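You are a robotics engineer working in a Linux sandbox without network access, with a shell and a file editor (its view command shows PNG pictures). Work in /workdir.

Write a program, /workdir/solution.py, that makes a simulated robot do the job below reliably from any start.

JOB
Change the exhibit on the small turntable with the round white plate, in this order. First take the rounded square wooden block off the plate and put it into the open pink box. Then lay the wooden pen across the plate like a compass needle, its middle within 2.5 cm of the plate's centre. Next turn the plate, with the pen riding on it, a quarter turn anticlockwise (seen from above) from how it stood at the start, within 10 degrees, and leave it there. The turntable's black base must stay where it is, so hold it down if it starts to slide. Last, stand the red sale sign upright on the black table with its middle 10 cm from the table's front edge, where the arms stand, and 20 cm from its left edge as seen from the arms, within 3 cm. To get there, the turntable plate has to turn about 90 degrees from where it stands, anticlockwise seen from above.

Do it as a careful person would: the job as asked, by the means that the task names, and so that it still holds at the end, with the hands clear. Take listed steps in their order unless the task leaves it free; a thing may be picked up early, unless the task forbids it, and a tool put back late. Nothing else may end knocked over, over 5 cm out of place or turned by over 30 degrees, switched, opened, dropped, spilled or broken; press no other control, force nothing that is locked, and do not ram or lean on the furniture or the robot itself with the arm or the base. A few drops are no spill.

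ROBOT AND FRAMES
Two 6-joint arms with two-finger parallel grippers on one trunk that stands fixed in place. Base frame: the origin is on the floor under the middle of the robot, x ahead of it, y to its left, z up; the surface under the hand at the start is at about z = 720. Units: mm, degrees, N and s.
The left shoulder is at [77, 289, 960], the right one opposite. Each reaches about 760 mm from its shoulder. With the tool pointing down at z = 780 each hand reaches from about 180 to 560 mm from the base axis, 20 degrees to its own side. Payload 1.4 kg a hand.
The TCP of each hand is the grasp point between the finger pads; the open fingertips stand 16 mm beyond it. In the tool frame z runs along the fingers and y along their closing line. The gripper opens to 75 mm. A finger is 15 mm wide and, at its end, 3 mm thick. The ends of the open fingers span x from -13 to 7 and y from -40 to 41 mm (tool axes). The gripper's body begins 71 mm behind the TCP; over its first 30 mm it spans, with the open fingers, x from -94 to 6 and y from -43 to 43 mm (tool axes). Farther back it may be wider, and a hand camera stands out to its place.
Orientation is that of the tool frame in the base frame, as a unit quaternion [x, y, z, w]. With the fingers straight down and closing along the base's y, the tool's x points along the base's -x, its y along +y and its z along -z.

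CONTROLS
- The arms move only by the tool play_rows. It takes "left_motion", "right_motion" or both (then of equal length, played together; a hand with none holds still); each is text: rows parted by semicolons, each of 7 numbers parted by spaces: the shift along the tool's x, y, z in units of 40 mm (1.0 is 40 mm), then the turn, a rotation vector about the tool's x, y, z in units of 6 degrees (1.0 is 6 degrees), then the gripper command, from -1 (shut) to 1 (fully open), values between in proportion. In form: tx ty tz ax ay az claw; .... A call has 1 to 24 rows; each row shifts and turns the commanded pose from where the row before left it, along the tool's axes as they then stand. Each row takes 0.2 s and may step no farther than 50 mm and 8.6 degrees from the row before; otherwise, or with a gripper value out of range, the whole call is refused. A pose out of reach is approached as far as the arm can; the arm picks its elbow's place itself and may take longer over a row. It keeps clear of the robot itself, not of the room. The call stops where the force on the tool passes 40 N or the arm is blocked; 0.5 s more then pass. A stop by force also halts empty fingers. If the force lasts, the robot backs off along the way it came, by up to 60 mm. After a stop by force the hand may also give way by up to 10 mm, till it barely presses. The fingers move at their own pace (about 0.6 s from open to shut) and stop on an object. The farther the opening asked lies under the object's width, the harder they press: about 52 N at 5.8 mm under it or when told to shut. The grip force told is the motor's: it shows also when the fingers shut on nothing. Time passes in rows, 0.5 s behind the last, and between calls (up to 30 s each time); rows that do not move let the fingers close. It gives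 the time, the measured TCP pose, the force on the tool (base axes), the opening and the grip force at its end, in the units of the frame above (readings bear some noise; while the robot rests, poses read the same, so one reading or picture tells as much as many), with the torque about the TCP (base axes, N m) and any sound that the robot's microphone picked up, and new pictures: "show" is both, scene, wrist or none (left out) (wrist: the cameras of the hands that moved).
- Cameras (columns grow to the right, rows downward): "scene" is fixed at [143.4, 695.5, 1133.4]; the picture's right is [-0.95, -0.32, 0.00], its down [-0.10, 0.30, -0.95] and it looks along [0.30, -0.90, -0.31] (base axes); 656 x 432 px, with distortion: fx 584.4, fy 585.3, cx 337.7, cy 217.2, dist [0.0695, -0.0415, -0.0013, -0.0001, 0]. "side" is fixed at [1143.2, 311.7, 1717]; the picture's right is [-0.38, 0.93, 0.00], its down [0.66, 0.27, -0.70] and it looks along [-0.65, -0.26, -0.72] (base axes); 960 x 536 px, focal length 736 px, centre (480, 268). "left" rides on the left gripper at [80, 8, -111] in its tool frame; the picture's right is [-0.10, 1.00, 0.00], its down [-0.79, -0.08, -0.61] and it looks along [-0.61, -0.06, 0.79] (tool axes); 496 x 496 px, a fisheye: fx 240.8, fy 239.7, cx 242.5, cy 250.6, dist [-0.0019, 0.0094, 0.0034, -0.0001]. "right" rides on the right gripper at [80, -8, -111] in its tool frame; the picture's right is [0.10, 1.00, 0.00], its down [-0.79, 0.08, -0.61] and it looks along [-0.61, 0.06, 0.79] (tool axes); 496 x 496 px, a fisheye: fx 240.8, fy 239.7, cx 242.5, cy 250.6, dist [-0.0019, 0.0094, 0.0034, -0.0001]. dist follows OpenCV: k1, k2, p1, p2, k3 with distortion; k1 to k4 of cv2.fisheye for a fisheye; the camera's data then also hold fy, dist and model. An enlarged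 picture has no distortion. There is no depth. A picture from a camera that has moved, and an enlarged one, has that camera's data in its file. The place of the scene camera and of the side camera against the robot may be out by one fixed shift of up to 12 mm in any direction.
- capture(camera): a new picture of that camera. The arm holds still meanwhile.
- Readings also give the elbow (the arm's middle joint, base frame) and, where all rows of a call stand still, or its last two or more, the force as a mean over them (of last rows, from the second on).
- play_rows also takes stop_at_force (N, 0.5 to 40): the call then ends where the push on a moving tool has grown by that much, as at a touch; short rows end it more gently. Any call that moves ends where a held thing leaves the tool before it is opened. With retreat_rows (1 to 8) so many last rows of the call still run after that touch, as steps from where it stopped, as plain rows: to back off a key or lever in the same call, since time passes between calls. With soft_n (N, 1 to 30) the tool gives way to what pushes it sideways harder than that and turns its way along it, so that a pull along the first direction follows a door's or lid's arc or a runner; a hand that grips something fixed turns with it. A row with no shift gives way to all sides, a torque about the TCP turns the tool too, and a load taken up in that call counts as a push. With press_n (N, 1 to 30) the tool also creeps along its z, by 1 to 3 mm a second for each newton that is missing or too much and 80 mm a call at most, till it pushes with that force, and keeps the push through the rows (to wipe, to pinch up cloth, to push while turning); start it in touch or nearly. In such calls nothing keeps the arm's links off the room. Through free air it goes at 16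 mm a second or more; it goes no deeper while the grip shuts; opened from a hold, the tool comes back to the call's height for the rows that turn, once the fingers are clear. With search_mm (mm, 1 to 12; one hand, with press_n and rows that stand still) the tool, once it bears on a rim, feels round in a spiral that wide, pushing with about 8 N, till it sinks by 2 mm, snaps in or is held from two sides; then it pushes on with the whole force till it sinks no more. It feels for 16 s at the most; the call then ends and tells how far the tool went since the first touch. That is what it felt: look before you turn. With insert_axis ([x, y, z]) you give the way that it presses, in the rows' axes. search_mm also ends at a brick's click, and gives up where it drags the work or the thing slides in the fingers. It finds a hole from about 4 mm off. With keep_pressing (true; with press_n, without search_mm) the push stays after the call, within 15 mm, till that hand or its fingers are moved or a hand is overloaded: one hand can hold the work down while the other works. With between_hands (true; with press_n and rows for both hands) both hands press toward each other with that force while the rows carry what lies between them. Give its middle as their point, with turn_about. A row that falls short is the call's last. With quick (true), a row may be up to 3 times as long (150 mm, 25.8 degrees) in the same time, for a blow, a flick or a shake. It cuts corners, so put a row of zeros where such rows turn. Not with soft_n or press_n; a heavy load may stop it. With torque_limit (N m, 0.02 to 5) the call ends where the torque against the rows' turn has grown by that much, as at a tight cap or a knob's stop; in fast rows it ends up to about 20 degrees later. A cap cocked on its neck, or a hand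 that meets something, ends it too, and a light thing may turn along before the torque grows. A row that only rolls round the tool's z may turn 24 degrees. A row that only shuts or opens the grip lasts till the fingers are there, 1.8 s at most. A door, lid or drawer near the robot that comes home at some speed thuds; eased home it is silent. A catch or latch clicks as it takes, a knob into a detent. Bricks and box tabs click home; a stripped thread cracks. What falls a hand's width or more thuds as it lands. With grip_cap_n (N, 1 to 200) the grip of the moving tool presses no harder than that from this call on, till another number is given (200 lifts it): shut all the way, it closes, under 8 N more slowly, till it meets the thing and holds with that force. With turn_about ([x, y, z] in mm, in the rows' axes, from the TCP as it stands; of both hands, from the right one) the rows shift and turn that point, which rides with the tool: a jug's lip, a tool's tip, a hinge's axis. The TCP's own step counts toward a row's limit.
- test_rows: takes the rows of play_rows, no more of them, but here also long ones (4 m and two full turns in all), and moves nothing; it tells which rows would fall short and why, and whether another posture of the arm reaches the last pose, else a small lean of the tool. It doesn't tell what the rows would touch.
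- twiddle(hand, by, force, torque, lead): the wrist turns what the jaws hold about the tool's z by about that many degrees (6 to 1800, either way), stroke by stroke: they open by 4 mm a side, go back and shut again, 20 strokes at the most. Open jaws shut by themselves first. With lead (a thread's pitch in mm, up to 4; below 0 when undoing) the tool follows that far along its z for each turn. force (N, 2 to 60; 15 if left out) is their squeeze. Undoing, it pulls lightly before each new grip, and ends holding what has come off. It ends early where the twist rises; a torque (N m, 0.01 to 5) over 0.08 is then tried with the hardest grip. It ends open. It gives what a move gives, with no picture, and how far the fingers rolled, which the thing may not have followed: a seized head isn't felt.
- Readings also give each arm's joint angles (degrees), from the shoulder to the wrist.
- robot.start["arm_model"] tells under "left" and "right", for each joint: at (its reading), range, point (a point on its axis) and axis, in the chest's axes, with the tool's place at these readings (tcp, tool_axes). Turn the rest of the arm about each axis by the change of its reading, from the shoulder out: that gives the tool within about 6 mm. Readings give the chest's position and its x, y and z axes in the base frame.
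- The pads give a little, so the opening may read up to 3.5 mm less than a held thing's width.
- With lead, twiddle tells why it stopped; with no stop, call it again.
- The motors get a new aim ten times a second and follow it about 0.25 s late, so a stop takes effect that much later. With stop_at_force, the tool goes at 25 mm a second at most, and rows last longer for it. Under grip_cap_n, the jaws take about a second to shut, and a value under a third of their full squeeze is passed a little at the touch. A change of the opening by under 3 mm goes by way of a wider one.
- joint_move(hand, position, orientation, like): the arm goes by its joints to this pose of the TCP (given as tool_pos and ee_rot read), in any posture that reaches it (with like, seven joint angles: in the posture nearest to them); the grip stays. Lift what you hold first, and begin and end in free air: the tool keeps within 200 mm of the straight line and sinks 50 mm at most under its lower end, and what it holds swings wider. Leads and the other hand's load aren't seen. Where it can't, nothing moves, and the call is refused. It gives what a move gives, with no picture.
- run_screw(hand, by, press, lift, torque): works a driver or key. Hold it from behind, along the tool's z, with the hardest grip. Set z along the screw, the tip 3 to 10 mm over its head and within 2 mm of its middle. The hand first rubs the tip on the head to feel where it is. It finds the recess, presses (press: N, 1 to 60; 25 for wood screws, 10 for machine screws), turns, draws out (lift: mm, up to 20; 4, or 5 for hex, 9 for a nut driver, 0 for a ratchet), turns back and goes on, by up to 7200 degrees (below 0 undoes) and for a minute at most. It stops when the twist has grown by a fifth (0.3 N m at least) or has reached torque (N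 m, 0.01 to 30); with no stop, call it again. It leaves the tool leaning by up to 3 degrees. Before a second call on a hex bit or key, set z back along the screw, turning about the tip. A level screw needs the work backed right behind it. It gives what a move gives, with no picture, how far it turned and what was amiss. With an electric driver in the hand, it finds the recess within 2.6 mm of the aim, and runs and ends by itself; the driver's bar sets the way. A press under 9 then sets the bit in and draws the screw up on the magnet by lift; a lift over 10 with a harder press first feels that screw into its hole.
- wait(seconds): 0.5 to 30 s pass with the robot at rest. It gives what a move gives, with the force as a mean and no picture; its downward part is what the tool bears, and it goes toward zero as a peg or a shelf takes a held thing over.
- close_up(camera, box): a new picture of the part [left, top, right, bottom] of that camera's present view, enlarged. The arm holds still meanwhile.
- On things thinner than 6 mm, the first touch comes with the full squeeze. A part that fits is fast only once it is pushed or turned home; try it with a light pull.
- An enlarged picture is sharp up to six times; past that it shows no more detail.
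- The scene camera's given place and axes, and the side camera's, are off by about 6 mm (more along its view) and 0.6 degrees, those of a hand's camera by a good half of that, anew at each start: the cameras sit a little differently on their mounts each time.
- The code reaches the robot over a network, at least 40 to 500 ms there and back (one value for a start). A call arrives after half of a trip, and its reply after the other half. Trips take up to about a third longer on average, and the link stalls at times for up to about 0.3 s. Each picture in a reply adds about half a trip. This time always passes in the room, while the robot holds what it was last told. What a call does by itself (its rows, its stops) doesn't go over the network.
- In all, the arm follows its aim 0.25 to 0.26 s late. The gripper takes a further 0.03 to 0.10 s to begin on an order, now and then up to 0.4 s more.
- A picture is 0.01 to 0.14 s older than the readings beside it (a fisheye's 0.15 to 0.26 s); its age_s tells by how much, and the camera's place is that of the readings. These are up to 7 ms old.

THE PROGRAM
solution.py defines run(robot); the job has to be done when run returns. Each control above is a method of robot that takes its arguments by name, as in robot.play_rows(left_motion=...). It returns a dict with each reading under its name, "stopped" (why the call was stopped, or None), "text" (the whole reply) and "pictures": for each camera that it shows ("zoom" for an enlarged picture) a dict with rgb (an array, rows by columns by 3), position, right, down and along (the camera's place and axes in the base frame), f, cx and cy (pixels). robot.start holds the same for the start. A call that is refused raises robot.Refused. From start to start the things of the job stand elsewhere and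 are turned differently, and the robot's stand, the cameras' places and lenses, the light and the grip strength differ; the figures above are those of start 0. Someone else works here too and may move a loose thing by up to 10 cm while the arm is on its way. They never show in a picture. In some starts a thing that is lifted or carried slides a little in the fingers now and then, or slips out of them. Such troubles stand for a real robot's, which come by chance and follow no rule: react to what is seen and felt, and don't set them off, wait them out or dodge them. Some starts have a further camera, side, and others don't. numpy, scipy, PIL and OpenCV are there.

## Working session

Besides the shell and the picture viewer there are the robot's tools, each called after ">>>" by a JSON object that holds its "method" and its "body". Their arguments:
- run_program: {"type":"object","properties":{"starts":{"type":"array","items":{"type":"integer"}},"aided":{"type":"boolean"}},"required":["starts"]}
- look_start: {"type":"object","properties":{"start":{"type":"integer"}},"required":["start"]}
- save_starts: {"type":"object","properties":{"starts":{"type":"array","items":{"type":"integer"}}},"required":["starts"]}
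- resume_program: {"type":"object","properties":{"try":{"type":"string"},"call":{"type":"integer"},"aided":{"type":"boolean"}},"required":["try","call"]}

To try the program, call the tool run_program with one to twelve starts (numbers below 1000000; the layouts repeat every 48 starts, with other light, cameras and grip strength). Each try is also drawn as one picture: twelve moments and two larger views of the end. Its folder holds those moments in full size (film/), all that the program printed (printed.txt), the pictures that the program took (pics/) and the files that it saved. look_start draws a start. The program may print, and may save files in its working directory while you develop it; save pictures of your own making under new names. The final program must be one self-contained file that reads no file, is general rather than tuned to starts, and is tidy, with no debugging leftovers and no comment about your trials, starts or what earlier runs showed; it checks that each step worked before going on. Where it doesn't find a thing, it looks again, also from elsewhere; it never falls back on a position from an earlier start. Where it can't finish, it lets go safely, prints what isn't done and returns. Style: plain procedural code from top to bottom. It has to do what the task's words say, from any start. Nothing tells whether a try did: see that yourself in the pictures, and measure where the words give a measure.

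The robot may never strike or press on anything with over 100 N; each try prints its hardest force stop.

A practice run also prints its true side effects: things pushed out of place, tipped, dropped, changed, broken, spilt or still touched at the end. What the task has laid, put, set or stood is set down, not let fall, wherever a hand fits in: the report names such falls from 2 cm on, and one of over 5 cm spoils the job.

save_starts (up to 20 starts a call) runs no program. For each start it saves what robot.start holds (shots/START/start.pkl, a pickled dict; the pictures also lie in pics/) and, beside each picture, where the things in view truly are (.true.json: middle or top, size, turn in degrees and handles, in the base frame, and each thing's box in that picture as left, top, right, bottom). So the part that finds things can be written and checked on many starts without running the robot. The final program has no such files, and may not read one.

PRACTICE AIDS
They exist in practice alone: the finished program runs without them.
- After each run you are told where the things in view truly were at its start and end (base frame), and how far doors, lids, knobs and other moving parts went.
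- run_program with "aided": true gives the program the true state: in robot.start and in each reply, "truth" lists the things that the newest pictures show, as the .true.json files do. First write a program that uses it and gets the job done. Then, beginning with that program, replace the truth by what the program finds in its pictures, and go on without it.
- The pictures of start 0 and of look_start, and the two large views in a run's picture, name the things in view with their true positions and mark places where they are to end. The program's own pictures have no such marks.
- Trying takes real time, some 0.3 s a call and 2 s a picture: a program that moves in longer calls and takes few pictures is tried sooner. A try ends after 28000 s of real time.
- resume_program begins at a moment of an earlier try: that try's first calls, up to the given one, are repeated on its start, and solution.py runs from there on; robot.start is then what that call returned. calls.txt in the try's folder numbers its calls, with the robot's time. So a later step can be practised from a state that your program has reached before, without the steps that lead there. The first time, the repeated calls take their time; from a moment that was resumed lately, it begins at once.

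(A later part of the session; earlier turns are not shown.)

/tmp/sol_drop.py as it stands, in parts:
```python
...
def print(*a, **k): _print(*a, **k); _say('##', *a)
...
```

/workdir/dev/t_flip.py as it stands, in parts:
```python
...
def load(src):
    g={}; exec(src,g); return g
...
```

View /workdir/runs/046_start1075/film.png

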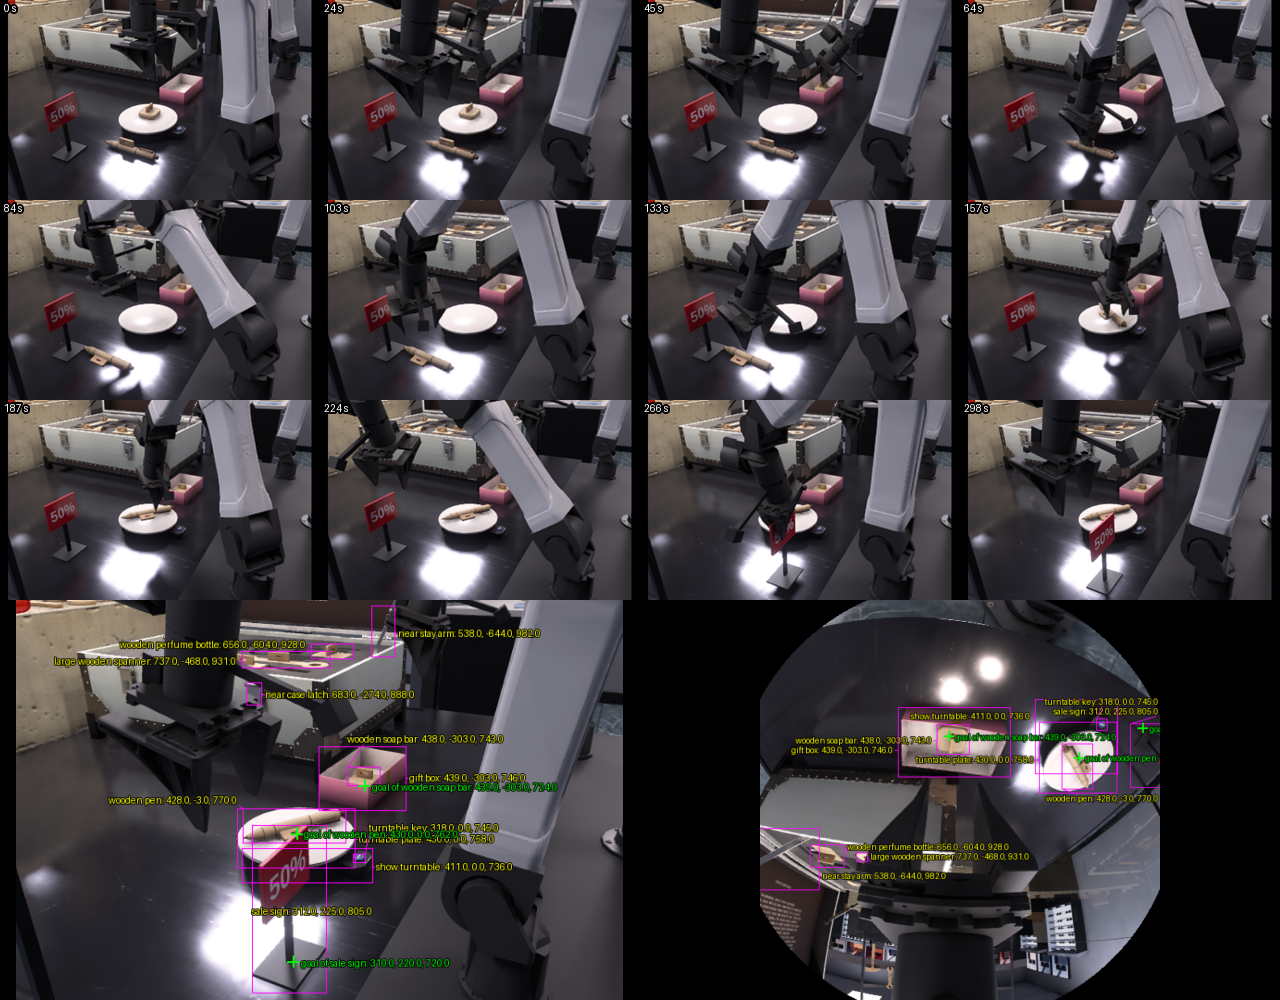

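>>> {"method": "run_program", "body": {"starts": [1080,1081,1082,1083,1084,1085,1086,1087,1088,1089,1090,1091], "aided": false}}

```text
start 1080: the program ran to its end; ended at 264 s after 168 calls; force stops 0; side effects: none; picture: runs/047_start1080/film.png
truly, at the start (base frame, mm): wooden soap bar middle [480.0, -60.0, 782.0], turned -90.0 degrees; gift box top [469.0, -330.0, 724.0], turned -95.0 degrees; wooden pen middle [501.0, 107.0, 741.0], turned 0.0 degrees; show turntable top top [480.0, -50.0, 762.0], turned -90.0 degrees; turntable plate middle [480.0, -50.0, 758.0], turned to 0.0 degrees (shut 0.0, open 360.0); sale sign middle [714.0, 182.0, 805.0], turned -90.0 degrees; display table front strip top [405.0, -300.0, 720.0], turned -90.0 degrees; show turntable middle [461.0, -50.0, 736.0], turned -90.0 degrees; turntable key middle [368.0, -50.0, 745.0], slid to -0.0 (shut 0.0, open 3.0); gift box middle [469.0, -330.0, 746.0], turned -95.0 degrees; near stay arm middle [588.0, -694.0, 982.0], turned to -0.0 degrees (shut -4.0, open 175.0)
truly, at the end (base frame, mm): wooden soap bar middle [469.0, -331.0, 743.0], turned 176.0 degrees; gift box top [469.0, -330.0, 724.0], turned -95.0 degrees; wooden pen middle [477.0, -52.0, 783.0], turned 54.0 degrees; show turntable top top [480.0, -50.0, 762.0], turned -1.0 degrees; turntable plate middle [480.0, -50.0, 758.0], turned to 89.4 degrees (shut 0.0, open 360.0); sale sign middle [350.0, 182.0, 805.0], turned -101.0 degrees; display table front strip top [405.0, -300.0, 720.0], turned -90.0 degrees; show turntable middle [461.0, -50.0, 736.0], turned -90.0 degrees; gift box middle [469.0, -330.0, 746.0], turned -95.0 degrees; turntable key middle [368.0, -50.0, 745.0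], slid to -0.0 (shut 0.0, open 3.0); near case latch middle [733.0, -324.0, 888.0], turned to 176.0 degrees (shut 0.0, open 176.0)
truly, parts that move: turntable plate turns from 0 (shut) to 360 (open) degrees: 0 at the start, -2.6 to 89.4 on the way, 89.4 at the end; turntable key slides from 0 (shut) to 3 (open) mm: -0 at the start, -0 to -0 on the way, -0 at the end; near stay arm turns from -4 (shut) to 175 (open) degrees: -0 at the start, -0 to -0 on the way, -0 at the end; near case latch turns from 0 (shut) to 176 (open) degrees: 176 at the start, 176 to 176 on the way, 176 at the end
setback: the sign isn't at its place, facing the front
done

start 1081: the program ran to its end; ended at 209 s after 142 calls; force stops 0; side effects: none; picture: runs/047_start1081/film.png
truly, at the start (base frame, mm): wooden soap bar middle [480.0, -110.0, 782.0], turned -90.0 degrees; gift box top [422.0, -349.0, 724.0], turned 12.0 degrees; wooden pen middle [428.0, 61.0, 741.0], turned 0.0 degrees; show turntable top top [480.0, -100.0, 762.0], turned -90.0 degrees; turntable plate middle [480.0, -100.0, 758.0], turned to 0.0 degrees (shut 0.0, open 360.0); sale sign middle [646.0, 127.0, 805.0], turned -90.0 degrees; display table front strip top [405.0, -350.0, 720.0], turned -90.0 degrees; show turntable middle [461.0, -100.0, 736.0], turned -90.0 degrees; turntable key middle [368.0, -100.0, 745.0], slid to -0.0 (shut 0.0, open 3.0); gift box middle [422.0, -349.0, 746.0], turned 12.0 degrees
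truly, at the end (base frame, mm): wooden soap bar middle [421.0, -350.0, 743.0], turned 175.0 degrees; gift box top [422.0, -349.0, 724.0], turned 12.0 degrees; wooden pen middle [480.0, -102.0, 783.0], turned 49.0 degrees; show turntable top top [480.0, -100.0, 762.0], turned 2.0 degrees; turntable plate middle [480.0, -100.0, 758.0], turned to 92.3 degrees (shut 0.0, open 360.0); sale sign middle [361.0, 118.0, 805.0], turned -90.0 degrees; display table front strip top [405.0, -350.0, 720.0], turned -90.0 degrees; show turntable middle [461.0, -100.0, 736.0], turned -90.0 degrees; gift box middle [422.0, -349.0, 746.0], turned 12.0 degrees; turntable key middle [368.0, -100.0, 745.0], slid to -0.0 (shut 0.0, open 3.0); near case latch middle [733.0, -374.0, 888.0], turned to 176.0 degrees (shut 0.0, open 176.0)
truly, parts that move: turntable plate turns from 0 (shut) to 360 (open) degrees: 0 at the start, -7.6 to 92.3 on the way, 92.3 at the end; turntable key slides from 0 (shut) to 3 (open) mm: -0 at the start, -0 to -0 on the way, -0 at the end; near case latch turns from 0 (shut) to 176 (open) degrees: 176 at the start, 176 to 176 on the way, 176 at the end
done

start 1082: the program ran to its end; ended at 260 s after 170 calls; force stops 0; side effects: none; picture: runs/047_start1082/film.png
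truly, at the start (base frame, mm): wooden soap bar middle [430.0, -110.0, 782.0], turned -90.0 degrees; gift box top [333.0, -340.0, 724.0], turned 159.0 degrees; wooden pen middle [316.0, 102.0, 741.0], turned 0.0 degrees; show turntable top top [430.0, -100.0, 762.0], turned -90.0 degrees; turntable plate middle [430.0, -100.0, 758.0], turned to 0.0 degrees (shut 0.0, open 360.0); sale sign middle [641.0, -66.0, 805.0], turned -90.0 degrees; display table front strip top [355.0, -350.0, 720.0], turned -90.0 degrees; show turntable middle [411.0, -100.0, 736.0], turned -90.0 degrees; turntable key middle [318.0, -100.0, 745.0], slid to -0.0 (shut 0.0, open 3.0); gift box middle [333.0, -340.0, 746.0], turned 159.0 degrees; near case latch middle [683.0, -374.0, 888.0], turned to 176.0 degrees (shut 0.0, open 176.0)
truly, at the end (base frame, mm): wooden soap bar middle [330.0, -342.0, 743.0], turned 173.0 degrees; gift box top [333.0, -340.0, 724.0], turned 159.0 degrees; wooden pen middle [430.0, -97.0, 783.0], turned 37.0 degrees; show turntable top top [430.0, -100.0, 762.0], turned -1.0 degrees; turntable plate middle [430.0, -100.0, 758.0], turned to 89.1 degrees (shut 0.0, open 360.0); sale sign middle [315.0, 122.0, 805.0], turned -90.0 degrees; display table front strip top [355.0, -350.0, 720.0], turned -90.0 degrees; show turntable middle [411.0, -100.0, 736.0], turned -90.0 degrees; gift box middle [333.0, -340.0, 746.0], turned 159.0 degrees; turntable key middle [318.0, -100.0, 745.0], slid to -0.0 (shut 0.0, open 3.0); near case latch middle [683.0, -374.0, 888.0], turned to 176.0 degrees (shut 0.0, open 176.0)
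truly, parts that move: turntable plate turns from 0 (shut) to 360 (open) degrees: 0 at the start, -2.6 to 89.1 on the way, 89.1 at the end; turntable key slides from 0 (shut) to 3 (open) mm: -0 at the start, -0 to -0 on the way, -0 at the end; near case latch turns from 0 (shut) to 176 (open) degrees: 176 at the start, 176 to 176 on the way, 176 at the end
setback: the sign isn't at its place, facing the front
done

start 1083: the program ran to its end; ended at 183 s after 119 calls; force stops 0; side effects: none; picture: runs/047_start1083/film.png
truly, at the start (base frame, mm): wooden soap bar middle [430.0, -110.0, 782.0], turned -90.0 degrees; gift box top [384.0, -413.0, 724.0], turned 11.0 degrees; wooden pen middle [335.0, 159.0, 741.0], turned 0.0 degrees; show turntable top top [430.0, -100.0, 762.0], turned -90.0 degrees; turntable plate middle [430.0, -100.0, 758.0], turned to 0.0 degrees (shut 0.0, open 360.0); sale sign middle [596.0, 77.0, 805.0], turned -90.0 degrees; display table front strip top [355.0, -350.0, 720.0], turned -90.0 degrees; show turntable middle [411.0, -100.0, 736.0], turned -90.0 degrees; turntable key middle [318.0, -100.0, 745.0], slid to -0.0 (shut 0.0, open 3.0); gift box middle [384.0, -413.0, 746.0], turned 11.0 degrees; near case latch middle [683.0, -374.0, 888.0], turned to 176.0 degrees (shut 0.0, open 176.0)
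truly, at the end (base frame, mm): wooden soap bar middle [383.0, -413.0, 743.0], turned 170.0 degrees; gift box top [384.0, -413.0, 724.0], turned 11.0 degrees; wooden pen middle [430.0, -102.0, 783.0], turned 44.0 degrees; show turntable top top [430.0, -100.0, 762.0], turned -1.0 degrees; turntable plate middle [430.0, -100.0, 758.0], turned to 88.8 degrees (shut 0.0, open 360.0); sale sign middle [311.0, 125.0, 805.0], turned -90.0 degrees; display table front strip top [355.0, -350.0, 720.0], turned -90.0 degrees; show turntable middle [411.0, -100.0, 736.0], turned -90.0 degrees; gift box middle [384.0, -413.0, 746.0], turned 11.0 degrees; turntable key middle [318.0, -100.0, 745.0], slid to -0.0 (shut 0.0, open 3.0)
truly, parts that move: turntable plate turns from 0 (shut) to 360 (open) degrees: 0 at the start, -8.9 to 88.8 on the way, 88.8 at the end; turntable key slides from 0 (shut) to 3 (open) mm: -0 at the start, -0 to -0 on the way, -0 at the end; near case latch turns from 0 (shut) to 176 (open) degrees: 176 at the start, 176 to 176 on the way, 176 at the end; near stay arm turns from -4 (shut) to 175 (open) degrees: -0 at the start, -0 to -0 on the way, -0 at the end
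done

start 1084: the program ran to its end; ended at 274 s after 163 calls; force stops 0; side effects: none; picture: runs/047_start1084/film.png
truly, at the start (base frame, mm): wooden soap bar middle [430.0, -60.0, 782.0], turned -90.0 degrees; gift box top [377.0, -385.0, 724.0], turned -157.0 degrees; wooden pen middle [351.0, 219.0, 741.0], turned 0.0 degrees; show turntable top top [430.0, -50.0, 762.0], turned -90.0 degrees; turntable plate middle [430.0, -50.0, 758.0], turned to 0.0 degrees (shut 0.0, open 360.0); sale sign middle [677.0, 73.0, 805.0], turned -90.0 degrees; display table front strip top [355.0, -300.0, 720.0], turned -90.0 degrees; show turntable middle [411.0, -50.0, 736.0], turned -90.0 degrees; turntable key middle [318.0, -50.0, 745.0], slid to -0.0 (shut 0.0, open 3.0); gift box middle [377.0, -385.0, 746.0], turned -157.0 degrees; near case latch middle [683.0, -324.0, 888.0], turned to 176.0 degrees (shut 0.0, open 176.0)
truly, at the end (base frame, mm): wooden soap bar middle [374.0, -385.0, 743.0], turned 172.0 degrees; gift box top [377.0, -385.0, 724.0], turned -157.0 degrees; wooden pen middle [428.0, -52.0, 783.0], turned 40.0 degrees; show turntable top top [430.0, -50.0, 762.0], turned 2.0 degrees; turntable plate middle [430.0, -50.0, 758.0], turned to 91.9 degrees (shut 0.0, open 360.0); sale sign middle [316.0, 169.0, 805.0], turned -90.0 degrees; display table front strip top [355.0, -300.0, 720.0], turned -90.0 degrees; show turntable middle [411.0, -50.0, 736.0], turned -90.0 degrees; gift box middle [377.0, -385.0, 746.0], turned -157.0 degrees; turntable key middle [318.0, -50.0, 745.0], slid to -0.0 (shut 0.0, open 3.0); near case latch middle [683.0, -324.0, 888.0], turned to 176.0 degrees (shut 0.0, open 176.0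); near stay arm middle [538.0, -694.0, 982.0], turned to -0.0 degrees (shut -4.0, open 175.0)
truly, parts that move: turntable plate turns from 0 (shut) to 360 (open) degrees: 0 at the start, -0.2 to 91.9 on the way, 91.9 at the end; turntable key slides from 0 (shut) to 3 (open) mm: -0 at the start, -0 to -0 on the way, -0 at the end; near case latch turns from 0 (shut) to 176 (open) degrees: 176 at the start, 176 to 176 on the way, 176 at the end; near stay arm turns from -4 (shut) to 175 (open) degrees: -0 at the start, -0 to -0 on the way, -0 at the end
setback: the arm has no clear way to the place for the pen
done

start 1085: the program ran to its end; ended at 188 s after 122 calls; force stops 0; side effects: none; picture: runs/047_start1085/film.png
truly, at the start (base frame, mm): wooden soap bar middle [430.0, -60.0, 782.0], turned -90.0 degrees; gift box top [289.0, -309.0, 724.0], turned 83.0 degrees; wooden pen middle [335.0, 176.0, 741.0], turned 0.0 degrees; show turntable top top [430.0, -50.0, 762.0], turned -90.0 degrees; turntable plate middle [430.0, -50.0, 758.0], turned to 0.0 degrees (shut 0.0, open 360.0); sale sign middle [541.0, 104.0, 805.0], turned -90.0 degrees; display table front strip top [355.0, -300.0, 720.0], turned -90.0 degrees; show turntable middle [411.0, -50.0, 736.0], turned -90.0 degrees; turntable key middle [318.0, -50.0, 745.0], slid to -0.0 (shut 0.0, open 3.0); gift box middle [289.0, -309.0, 746.0], turned 83.0 degrees; near case latch middle [683.0, -324.0, 888.0], turned to 176.0 degrees (shut 0.0, open 176.0)
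truly, at the end (base frame, mm): wooden soap bar middle [289.0, -307.0, 743.0], turned 107.0 degrees; gift box top [289.0, -309.0, 724.0], turned 83.0 degrees; wooden pen middle [429.0, -50.0, 783.0], turned 45.0 degrees; show turntable top top [430.0, -50.0, 762.0], turned 1.0 degrees; turntable plate middle [430.0, -50.0, 758.0], turned to 91.0 degrees (shut 0.0, open 360.0); sale sign middle [309.0, 161.0, 805.0], turned -89.0 degrees; display table front strip top [355.0, -300.0, 720.0], turned -90.0 degrees; show turntable middle [411.0, -50.0, 736.0], turned -90.0 degrees; gift box middle [289.0, -309.0, 746.0], turned 83.0 degrees; turntable key middle [318.0, -50.0, 745.0], slid to -0.0 (shut 0.0, open 3.0); near case latch middle [683.0, -324.0, 888.0], turned to 176.0 degrees (shut 0.0, open 176.0); near stay arm middle [538.0, -694.0, 982.0], turned to -0.0 degrees (shut -4.0, open 175.0)
truly, parts that move: turntable plate turns from 0 (shut) to 360 (open) degrees: 0 at the start, -4.2 to 91 on the way, 91 at the end; turntable key slides from 0 (shut) to 3 (open) mm: -0 at the start, -0 to -0 on the way, -0 at the end; near case latch turns from 0 (shut) to 176 (open) degrees: 176 at the start, 176 to 176 on the way, 176 at the end; near stay arm turns from -4 (shut) to 175 (open) degrees: -0 at the start, -0 to -0 on the way, -0 at the end
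done

start 1086: the program ran to its end; ended at 252 s after 159 calls; force stops 0; side effects: none; picture: runs/047_start1086/film.png
truly, at the start (base frame, mm): wooden soap bar middle [430.0, -110.0, 782.0], turned -90.0 degrees; gift box top [371.0, -366.0, 724.0], turned -60.0 degrees; wooden pen middle [371.0, 40.0, 741.0], turned 0.0 degrees; show turntable top top [430.0, -100.0, 762.0], turned -90.0 degrees; turntable plate middle [430.0, -100.0, 758.0], turned to 0.0 degrees (shut 0.0, open 360.0); sale sign middle [585.0, -17.0, 805.0], turned -90.0 degrees; display table front strip top [355.0, -350.0, 720.0], turned -90.0 degrees; show turntable middle [411.0, -100.0, 736.0], turned -90.0 degrees; turntable key middle [318.0, -100.0, 745.0], slid to -0.0 (shut 0.0, open 3.0); gift box middle [371.0, -366.0, 746.0], turned -60.0 degrees; near case latch middle [683.0, -374.0, 888.0], turned to 176.0 degrees (shut 0.0, open 176.0)
truly, at the end (base frame, mm): wooden soap bar middle [372.0, -368.0, 743.0], turned 169.0 degrees; gift box top [373.0, -367.0, 724.0], turned -60.0 degrees; wooden pen middle [429.0, -101.0, 783.0], turned 41.0 degrees; show turntable top top [430.0, -100.0, 762.0], turned 1.0 degrees; turntable plate middle [430.0, -100.0, 758.0], turned to 90.8 degrees (shut 0.0, open 360.0); sale sign middle [314.0, 125.0, 805.0], turned -90.0 degrees; display table front strip top [355.0, -350.0, 720.0], turned -90.0 degrees; show turntable middle [411.0, -100.0, 736.0], turned -90.0 degrees; gift box middle [373.0, -367.0, 746.0], turned -60.0 degrees; turntable key middle [318.0, -100.0, 745.0], slid to -0.0 (shut 0.0, open 3.0); near case latch middle [683.0, -374.0, 888.0], turned to 176.0 degrees (shut 0.0, open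 176.0)
truly, parts that move: turntable plate turns from 0 (shut) to 360 (open) degrees: 0 at the start, -8.7 to 90.8 on the way, 90.8 at the end; turntable key slides from 0 (shut) to 3 (open) mm: -0 at the start, -0 to -0 on the way, -0 at the end; near case latch turns from 0 (shut) to 176 (open) degrees: 176 at the start, 176 to 176 on the way, 176 at the end; near stay arm turns from -4 (shut) to 175 (open) degrees: -0 at the start, -0 to -0 on the way, -0 at the end
setback: the sign isn't at its place, facing the front
done

start 1087: the program ran to its end; ended at 251 s after 158 calls; force stops 0; side effects: none; picture: runs/047_start1087/film.png
truly, at the start (base frame, mm): wooden soap bar middle [430.0, -60.0, 782.0], turned -90.0 degrees; gift box top [327.0, -398.0, 724.0], turned -111.0 degrees; wooden pen middle [463.0, 119.0, 741.0], turned 0.0 degrees; show turntable top top [430.0, -50.0, 762.0], turned -90.0 degrees; turntable plate middle [430.0, -50.0, 758.0], turned to 0.0 degrees (shut 0.0, open 360.0); sale sign middle [718.0, -37.0, 805.0], turned -90.0 degrees; display table front strip top [355.0, -300.0, 720.0], turned -90.0 degrees; show turntable middle [411.0, -50.0, 736.0], turned -90.0 degrees; turntable key middle [318.0, -50.0, 745.0], slid to -0.0 (shut 0.0, open 3.0); gift box middle [327.0, -398.0, 746.0], turned -111.0 degrees; near case latch middle [683.0, -324.0, 888.0], turned to 176.0 degrees (shut 0.0, open 176.0)
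truly, at the end (base frame, mm): wooden soap bar middle [326.0, -401.0, 743.0], turned -146.0 degrees; gift box top [327.0, -398.0, 724.0], turned -111.0 degrees; wooden pen middle [435.0, -52.0, 771.0], turned 54.0 degrees; show turntable top top [430.0, -50.0, 762.0], turned -1.0 degrees; turntable plate middle [430.0, -50.0, 758.0], turned to 89.1 degrees (shut 0.0, open 360.0); sale sign middle [313.0, 174.0, 805.0], turned -80.0 degrees; display table front strip top [355.0, -300.0, 720.0], turned -90.0 degrees; show turntable middle [411.0, -50.0, 736.0], turned -90.0 degrees; gift box middle [327.0, -398.0, 746.0], turned -111.0 degrees; turntable key middle [318.0, -50.0, 745.0], slid to -0.0 (shut 0.0, open 3.0); near case latch middle [683.0, -324.0, 888.0], turned to 176.0 degrees (shut 0.0, open 176.0); near stay arm middle [538.0, -694.0, 982.0], turned to -0.0 degrees (shut -4.0, open 175.0)
truly, parts that move: turntable plate turns from 0 (shut) to 360 (open) degrees: 0 at the start, -2.7 to 89.1 on the way, 89.1 at the end; turntable key slides from 0 (shut) to 3 (open) mm: -0 at the start, -0 to -0 on the way, -0 at the end; near case latch turns from 0 (shut) to 176 (open) degrees: 176 at the start, 176 to 176 on the way, 176 at the end; near stay arm turns from -4 (shut) to 175 (open) degrees: -0 at the start, -0 to -0 on the way, -0 at the end; far case latch turns from 0 (shut) to 176 (open) degrees: 176 at the start, 176 to 176 on the way, 176 at the end
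setback: the fingers missed the pen
done

start 1088: the program ran to its end; ended at 190 s after 128 calls; force stops 0; side effects: none; picture: runs/047_start1088/film.png
truly, at the start (base frame, mm): wooden soap bar middle [430.0, -10.0, 782.0], turned -90.0 degrees; gift box top [394.0, -272.0, 724.0], turned -80.0 degrees; wooden pen middle [446.0, 240.0, 741.0], turned 0.0 degrees; show turntable top top [430.0, 0.0, 762.0], turned -90.0 degrees; turntable plate middle [430.0, 0.0, 758.0], turned to 0.0 degrees (shut 0.0, open 360.0); sale sign middle [646.0, 147.0, 805.0], turned -90.0 degrees; display table front strip top [355.0, -250.0, 720.0], turned -90.0 degrees; show turntable middle [411.0, 0.0, 736.0], turned -90.0 degrees; turntable key middle [318.0, 0.0, 745.0], slid to -0.0 (shut 0.0, open 3.0); gift box middle [394.0, -272.0, 746.0], turned -80.0 degrees; near case latch middle [683.0, -274.0, 888.0], turned to 176.0 degrees (shut 0.0, open 176.0)
truly, at the end (base frame, mm): wooden soap bar middle [389.0, -272.0, 743.0], turned -177.0 degrees; gift box top [394.0, -272.0, 724.0], turned -80.0 degrees; wooden pen middle [435.0, 10.0, 770.0], turned 39.0 degrees; show turntable top top [430.0, 0.0, 762.0], turned -3.0 degrees; turntable plate middle [430.0, 0.0, 758.0], turned to 87.4 degrees (shut 0.0, open 360.0); sale sign middle [311.0, 225.0, 805.0], turned -89.0 degrees; display table front strip top [355.0, -250.0, 720.0], turned -90.0 degrees; show turntable middle [411.0, 0.0, 736.0], turned -90.0 degrees; gift box middle [394.0, -272.0, 746.0], turned -80.0 degrees; near case latch middle [683.0, -274.0, 888.0], turned to 176.0 degrees (shut 0.0, open 176.0); turntable key middle [318.0, 0.0, 745.0], slid to -0.0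 (shut 0.0, open 3.0); near stay arm middle [538.0, -644.0, 982.0], turned to -0.0 degrees (shut -4.0, open 175.0); wooden perfume bottle middle [656.0, -604.0, 928.0], turned 92.0 degrees; large wooden spanner middle [737.0, -468.0, 931.0], turned 1.0 degrees
truly, parts that move: turntable plate turns from 0 (shut) to 360 (open) degrees: 0 at the start, -5.9 to 87.4 on the way, 87.4 at the end; turntable key slides from 0 (shut) to 3 (open) mm: -0 at the start, -0 to -0 on the way, -0 at the end; near case latch turns from 0 (shut) to 176 (open) degrees: 176 at the start, 176 to 176 on the way, 176 at the end; near stay arm turns from -4 (shut) to 175 (open) degrees: -0 at the start, -0 to -0 on the way, -0 at the end
done

start 1089: the program ran to its end; ended at 202 s after 120 calls; force stops 0; side effects: none; picture: runs/047_start1089/film.png
truly, at the start (base frame, mm): wooden soap bar middle [430.0, -60.0, 782.0], turned -90.0 degrees; gift box top [393.0, -312.0, 724.0], turned 43.0 degrees; wooden pen middle [313.0, 208.0, 741.0], turned 0.0 degrees; show turntable top top [430.0, -50.0, 762.0], turned -90.0 degrees; turntable plate middle [430.0, -50.0, 758.0], turned to 0.0 degrees (shut 0.0, open 360.0); sale sign middle [595.0, 18.0, 805.0], turned -90.0 degrees; display table front strip top [355.0, -300.0, 720.0], turned -90.0 degrees; show turntable middle [411.0, -50.0, 736.0], turned -90.0 degrees; gift box middle [393.0, -312.0, 746.0], turned 43.0 degrees; turntable key middle [318.0, -50.0, 745.0], slid to -0.0 (shut 0.0, open 3.0); near case latch middle [683.0, -324.0, 888.0], turned to 176.0 degrees (shut 0.0, open 176.0); wooden screwdriver middle [726.0, -445.0, 925.0], turned 180.0 degrees
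truly, at the end (base frame, mm): wooden soap bar middle [394.0, -314.0, 743.0], turned 177.0 degrees; gift box top [394.0, -312.0, 724.0], turned 43.0 degrees; wooden pen middle [431.0, -49.0, 783.0], turned -66.0 degrees; show turntable top top [430.0, -50.0, 762.0], turned -2.0 degrees; turntable plate middle [430.0, -50.0, 758.0], turned to 88.1 degrees (shut 0.0, open 360.0); sale sign middle [310.0, 181.0, 805.0], turned -88.0 degrees; display table front strip top [355.0, -300.0, 720.0], turned -90.0 degrees; show turntable middle [411.0, -50.0, 736.0], turned -90.0 degrees; gift box middle [394.0, -312.0, 746.0], turned 43.0 degrees; turntable key middle [318.0, -50.0, 745.0], slid to -0.0 (shut 0.0, open 3.0); near case latch middle [683.0, -324.0, 888.0], turned to 176.0 degrees (shut 0.0, open 176.0); near stay arm middle [538.0, -694.0, 982.0], turned to -0.0 degrees (shut -4.0, open 175.0)
truly, parts that move: turntable plate turns from 0 (shut) to 360 (open) degrees: 0 at the start, -9 to 89.8 on the way, 88.1 at the end; turntable key slides from 0 (shut) to 3 (open) mm: -0 at the start, -0 to -0 on the way, -0 at the end; near case latch turns from 0 (shut) to 176 (open) degrees: 176 at the start, 176 to 176 on the way, 176 at the end; near stay arm turns from -4 (shut) to 175 (open) degrees: -0 at the start, -0 to -0 on the way, -0 at the end
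done

start 1090: the program ran to its end; ended at 210 s after 132 calls; force stops 0; side effects: none; picture: runs/047_start1090/film.png
truly, at the start (base frame, mm): wooden soap bar middle [480.0, -110.0, 782.0], turned -90.0 degrees; gift box top [425.0, -416.0, 724.0], turned -5.0 degrees; wooden pen middle [420.0, 29.0, 741.0], turned 0.0 degrees; show turntable top top [480.0, -100.0, 762.0], turned -90.0 degrees; turntable plate middle [480.0, -100.0, 758.0], turned to 0.0 degrees (shut 0.0, open 360.0); sale sign middle [661.0, 101.0, 805.0], turned -90.0 degrees; display table front strip top [405.0, -350.0, 720.0], turned -90.0 degrees; show turntable middle [461.0, -100.0, 736.0], turned -90.0 degrees; turntable key middle [368.0, -100.0, 745.0], slid to -0.0 (shut 0.0, open 3.0); gift box middle [425.0, -416.0, 746.0], turned -5.0 degrees
truly, at the end (base frame, mm): wooden soap bar middle [423.0, -417.0, 743.0], turned 170.0 degrees; gift box top [425.0, -416.0, 724.0], turned -5.0 degrees; wooden pen middle [478.0, -103.0, 783.0], turned 48.0 degrees; show turntable top top [480.0, -100.0, 762.0], turned 0.0 degrees; turntable plate middle [480.0, -100.0, 758.0], turned to 89.8 degrees (shut 0.0, open 360.0); sale sign middle [364.0, 125.0, 805.0], turned -90.0 degrees; display table front strip top [405.0, -350.0, 720.0], turned -90.0 degrees; show turntable middle [461.0, -100.0, 736.0], turned -90.0 degrees; gift box middle [425.0, -416.0, 746.0], turned -5.0 degrees; turntable key middle [368.0, -100.0, 745.0], slid to -0.0 (shut 0.0, open 3.0); near case latch middle [733.0, -374.0, 888.0], turned to 176.0 degrees (shut 0.0, open 176.0)
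truly, parts that move: turntable plate turns from 0 (shut) to 360 (open) degrees: 0 at the start, -5.3 to 89.8 on the way, 89.8 at the end; turntable key slides from 0 (shut) to 3 (open) mm: -0 at the start, -0 to -0 on the way, -0 at the end; near case latch turns from 0 (shut) to 176 (open) degrees: 176 at the start, 176 to 176 on the way, 176 at the end; near stay arm turns from -4 (shut) to 175 (open) degrees: -0 at the start, -0 to -0 on the way, -0 at the end
done

start 1091: the program ran to its end; ended at 249 s after 154 calls; force stops 0; side effects: none; picture: runs/047_start1091/film.png
truly, at the start (base frame, mm): wooden soap bar middle [430.0, -60.0, 782.0], turned -90.0 degrees; gift box top [386.0, -402.0, 724.0], turned 98.0 degrees; wooden pen middle [320.0, 173.0, 741.0], turned 0.0 degrees; show turntable top top [430.0, -50.0, 762.0], turned -90.0 degrees; turntable plate middle [430.0, -50.0, 758.0], turned to 0.0 degrees (shut 0.0, open 360.0); sale sign middle [674.0, -43.0, 805.0], turned -90.0 degrees; display table front strip top [355.0, -300.0, 720.0], turned -90.0 degrees; show turntable middle [411.0, -50.0, 736.0], turned -90.0 degrees; turntable key middle [318.0, -50.0, 745.0], slid to -0.0 (shut 0.0, open 3.0); gift box middle [386.0, -402.0, 746.0], turned 98.0 degrees; near case latch middle [683.0, -324.0, 888.0], turned to 176.0 degrees (shut 0.0, open 176.0)
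truly, at the end (base frame, mm): wooden soap bar middle [384.0, -403.0, 743.0], turned 170.0 degrees; gift box top [386.0, -402.0, 724.0], turned 98.0 degrees; wooden pen middle [428.0, -49.0, 783.0], turned 43.0 degrees; show turntable top top [430.0, -50.0, 762.0], turned 2.0 degrees; turntable plate middle [430.0, -50.0, 758.0], turned to 91.8 degrees (shut 0.0, open 360.0); sale sign middle [310.0, 166.0, 805.0], turned -90.0 degrees; display table front strip top [355.0, -300.0, 720.0], turned -90.0 degrees; show turntable middle [411.0, -50.0, 736.0], turned -90.0 degrees; gift box middle [386.0, -402.0, 746.0], turned 98.0 degrees; turntable key middle [318.0, -50.0, 745.0], slid to -0.0 (shut 0.0, open 3.0); near case latch middle [683.0, -324.0, 888.0], turned to 176.0 degrees (shut 0.0, open 176.0); near stay arm middle [538.0, -694.0, 982.0], turned to -0.0 degrees (shut -4.0, open 175.0)
truly, parts that move: turntable plate turns from 0 (shut) to 360 (open) degrees: 0 at the start, -3.8 to 91.8 on the way, 91.8 at the end; turntable key slides from 0 (shut) to 3 (open) mm: -0 at the start, -0 to -0 on the way, -0 at the end; near case latch turns from 0 (shut) to 176 (open) degrees: 176 at the start, 176 to 176 on the way, 176 at the end; near stay arm turns from -4 (shut) to 175 (open) degrees: -0 at the start, -0 to -0 on the way, -0 at the end
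setback: the sign isn't at its place, facing the front
done
```

```bash
cd /workdir && md5sum solution.py dev/final_v4.py && wc -l solution.py && ls runs/047_start1088 && cat runs/047_start1088/printed.txt && grep -nE "open\(|truth|pickle|imwrite|\.save\(" solution.py | head
```

```text
dfb6374b91d26b87d75984ef9768b952  solution.py
dfb6374b91d26b87d75984ef9768b952  dev/final_v4.py
1363 solution.py
calls.txt
film
film.png
pics
printed.txt
solution.py
done
```

View /workdir/runs/047_start1088/film.png

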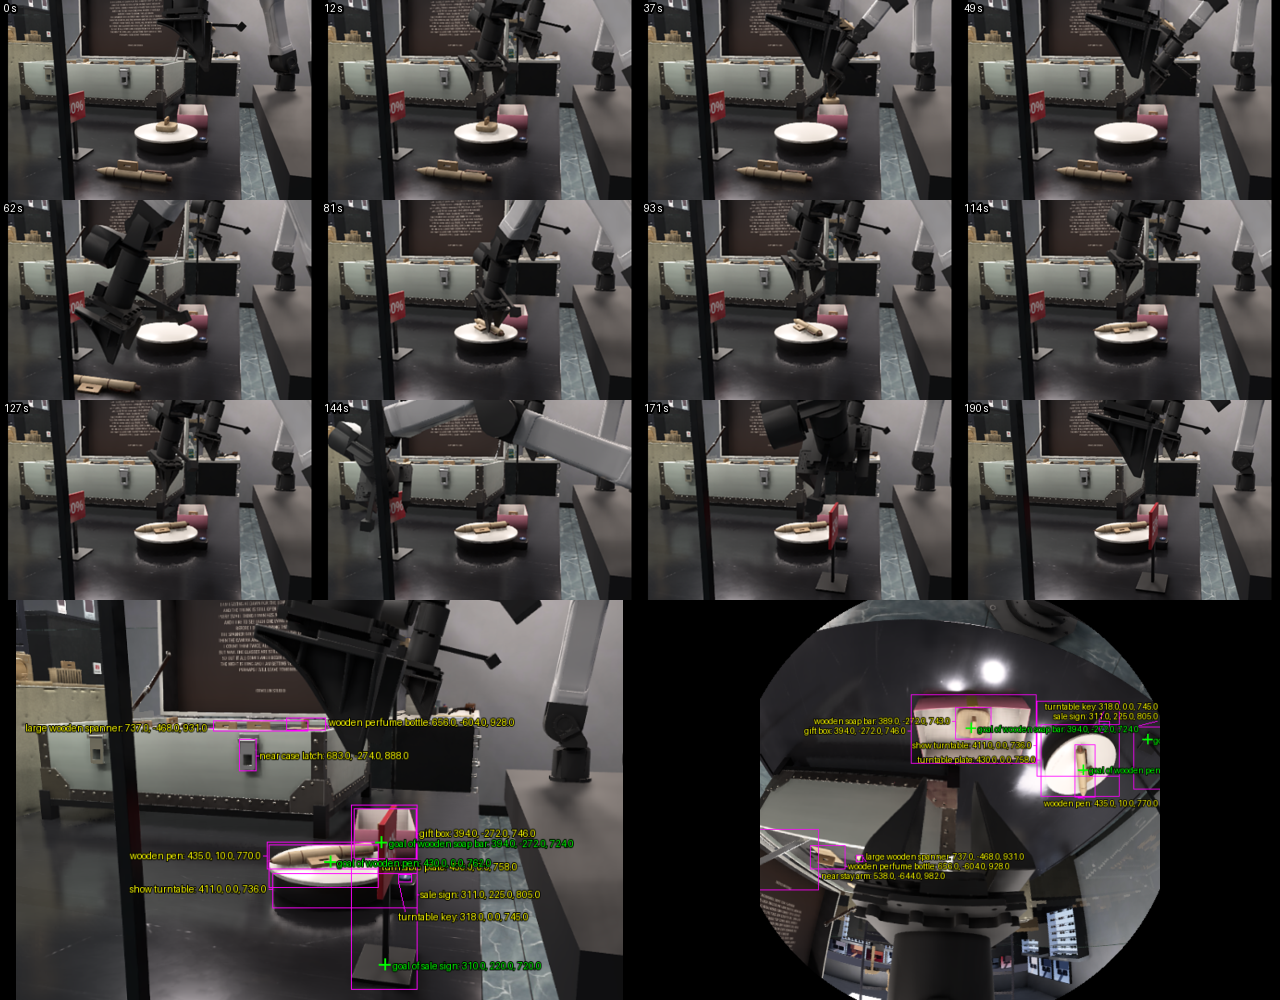

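```bash
cd /workdir && ls runs/047_start1088/film runs/047_start1088/pics | head -80; cut -c1-260 runs/047_start1088/calls.txt | sed -n 1,60p
```

```text
runs/047_start1088/film:
00_0s.png
01_12s.png
02_37s.png
03_49s.png
04_62s.png
05_81s.png
06_93s.png
07_114s.png
08_127s.png
09_144s.png
10_171s.png
11_190s.png

runs/047_start1088/pics:
000_left.json
000_left.png
000_right.json
000_right.png
000_scene.json
000_scene.png
000_side.json
000_side.png
002_right.json
002_right.png
006_left.json
006_left.png
008_left.json
008_left.png
012_left.json
012_left.png
013_zoom.json
013_zoom.png
015_right.json
015_right.png
016_right.json
016_right.png
019_right.json
019_right.png
027_right.json
027_right.png
032_right.json
032_right.png
042_right.json
042_right.png
044_left.json
044_left.png
047_left.json
047_left.png
049_left.json
049_left.png
052_left.json
052_left.png
059_left.json
059_left.png
063_left.json
063_left.png
077_left.json
077_left.png
078_zoom.json
078_zoom.png
081_left.json
081_left.png
082_zoom.json
082_zoom.png
093_left.json
093_left.png
094_zoom.json
094_zoom.png
104_left.json
104_left.png
105_zoom.json
105_zoom.png
106_left.json
106_left.png
111_left.json
111_left.png
113_left.json
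113_left.png
121_left.json
1 1.9 s play_rows
2 2.0 s capture
3 3.9 s play_rows
4 5.6 s play_rows
5 5.7 s capture
6 9.2 s play_rows
7 9.3 s capture
8 12.0 s play_rows
9 13.0 s play_rows
10 13.1 s capture
11 13.5 s close_up
12 16.6 s play_rows
13 16.6 s capture
14 16.8 s capture
15 22.3 s play_rows
16 22.4 s capture
17 24.7 s play_rows
18 25.7 s play_rows
19 27.1 s play_rows
20 28.5 s play_rows
21 30.1 s play_rows
22 31.1 s play_rows
23 31.1 s capture
24 36.9 s play_rows
25 38.5 s play_rows
26 39.5 s play_rows
27 39.6 s capture
28 41.5 s play_rows
29 42.5 s play_rows
30 43.5 s play_rows
31 44.5 s play_rows
32 45.9 s play_rows
33 47.5 s play_rows
34 49.5 s play_rows
35 49.5 s capture
36 51.8 s play_rows
37 51.9 s capture
38 56.4 s play_rows
39 56.4 s capture
40 58.7 s play_rows
41 58.8 s capture
42 61.8 s play_rows
43 61.9 s capture
44 65.6 s play_rows
45 67.0 s play_rows
46 68.6 s play_rows
47 70.3 s play_rows
48 71.3 s play_rows
49 71.4 s capture
50 76.0 s play_rows
51 77.0 s play_rows
52 77.0 s capture
53 78.4 s play_rows
54 79.4 s play_rows
55 80.4 s play_rows
56 81.3 s play_rows
57 82.3 s play_rows
58 83.3 s play_rows
59 84.3 s play_rows
60 85.7 s play_rows
```

```bash
cd /workdir && python3 -c "
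from PIL import Image, ImageDraw
import json
d='runs/047_start1088/pics/'
names=['044_left','047_left','049_left','052_left']
im=Image.new('RGB',(992,992))
for i,n in enumerate(names):
    p=Image.open(d+n+'.png').convert('RGB')
    j=json.load(open(d+n+'.json'))
    print(n,j.get('position'))
    ImageDraw.Draw(p).text((5,5),n,fill=(255,255,0))
    im.paste(p,((i%2)*496,(i//2)*496))
im.save('dev/look_1088.png')
"
```

```text
044_left [214.9, 322.3, 1066.2]
047_left [326.2, 245.7, 910.9]
049_left [371.6, 272.2, 911.6]
052_left [330.2, 293.0, 876.1]
```

View /workdir/dev/look_1088.png

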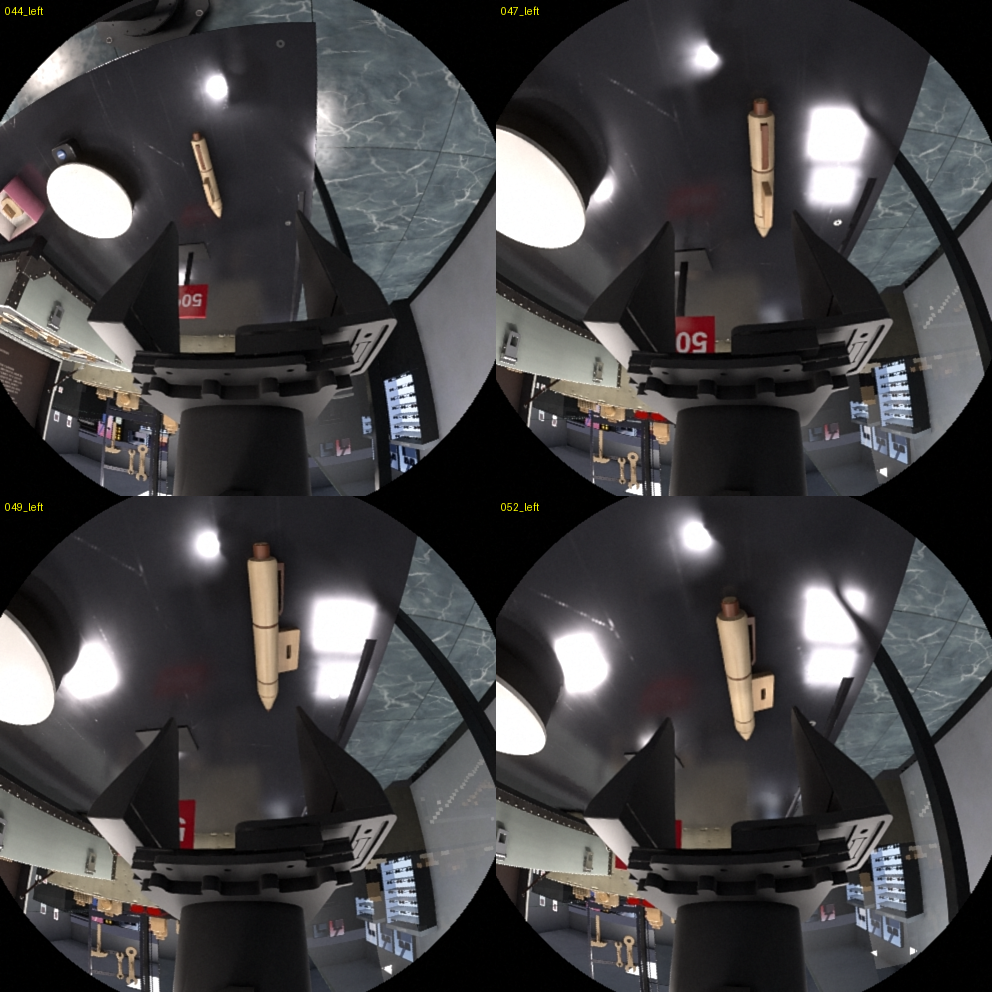

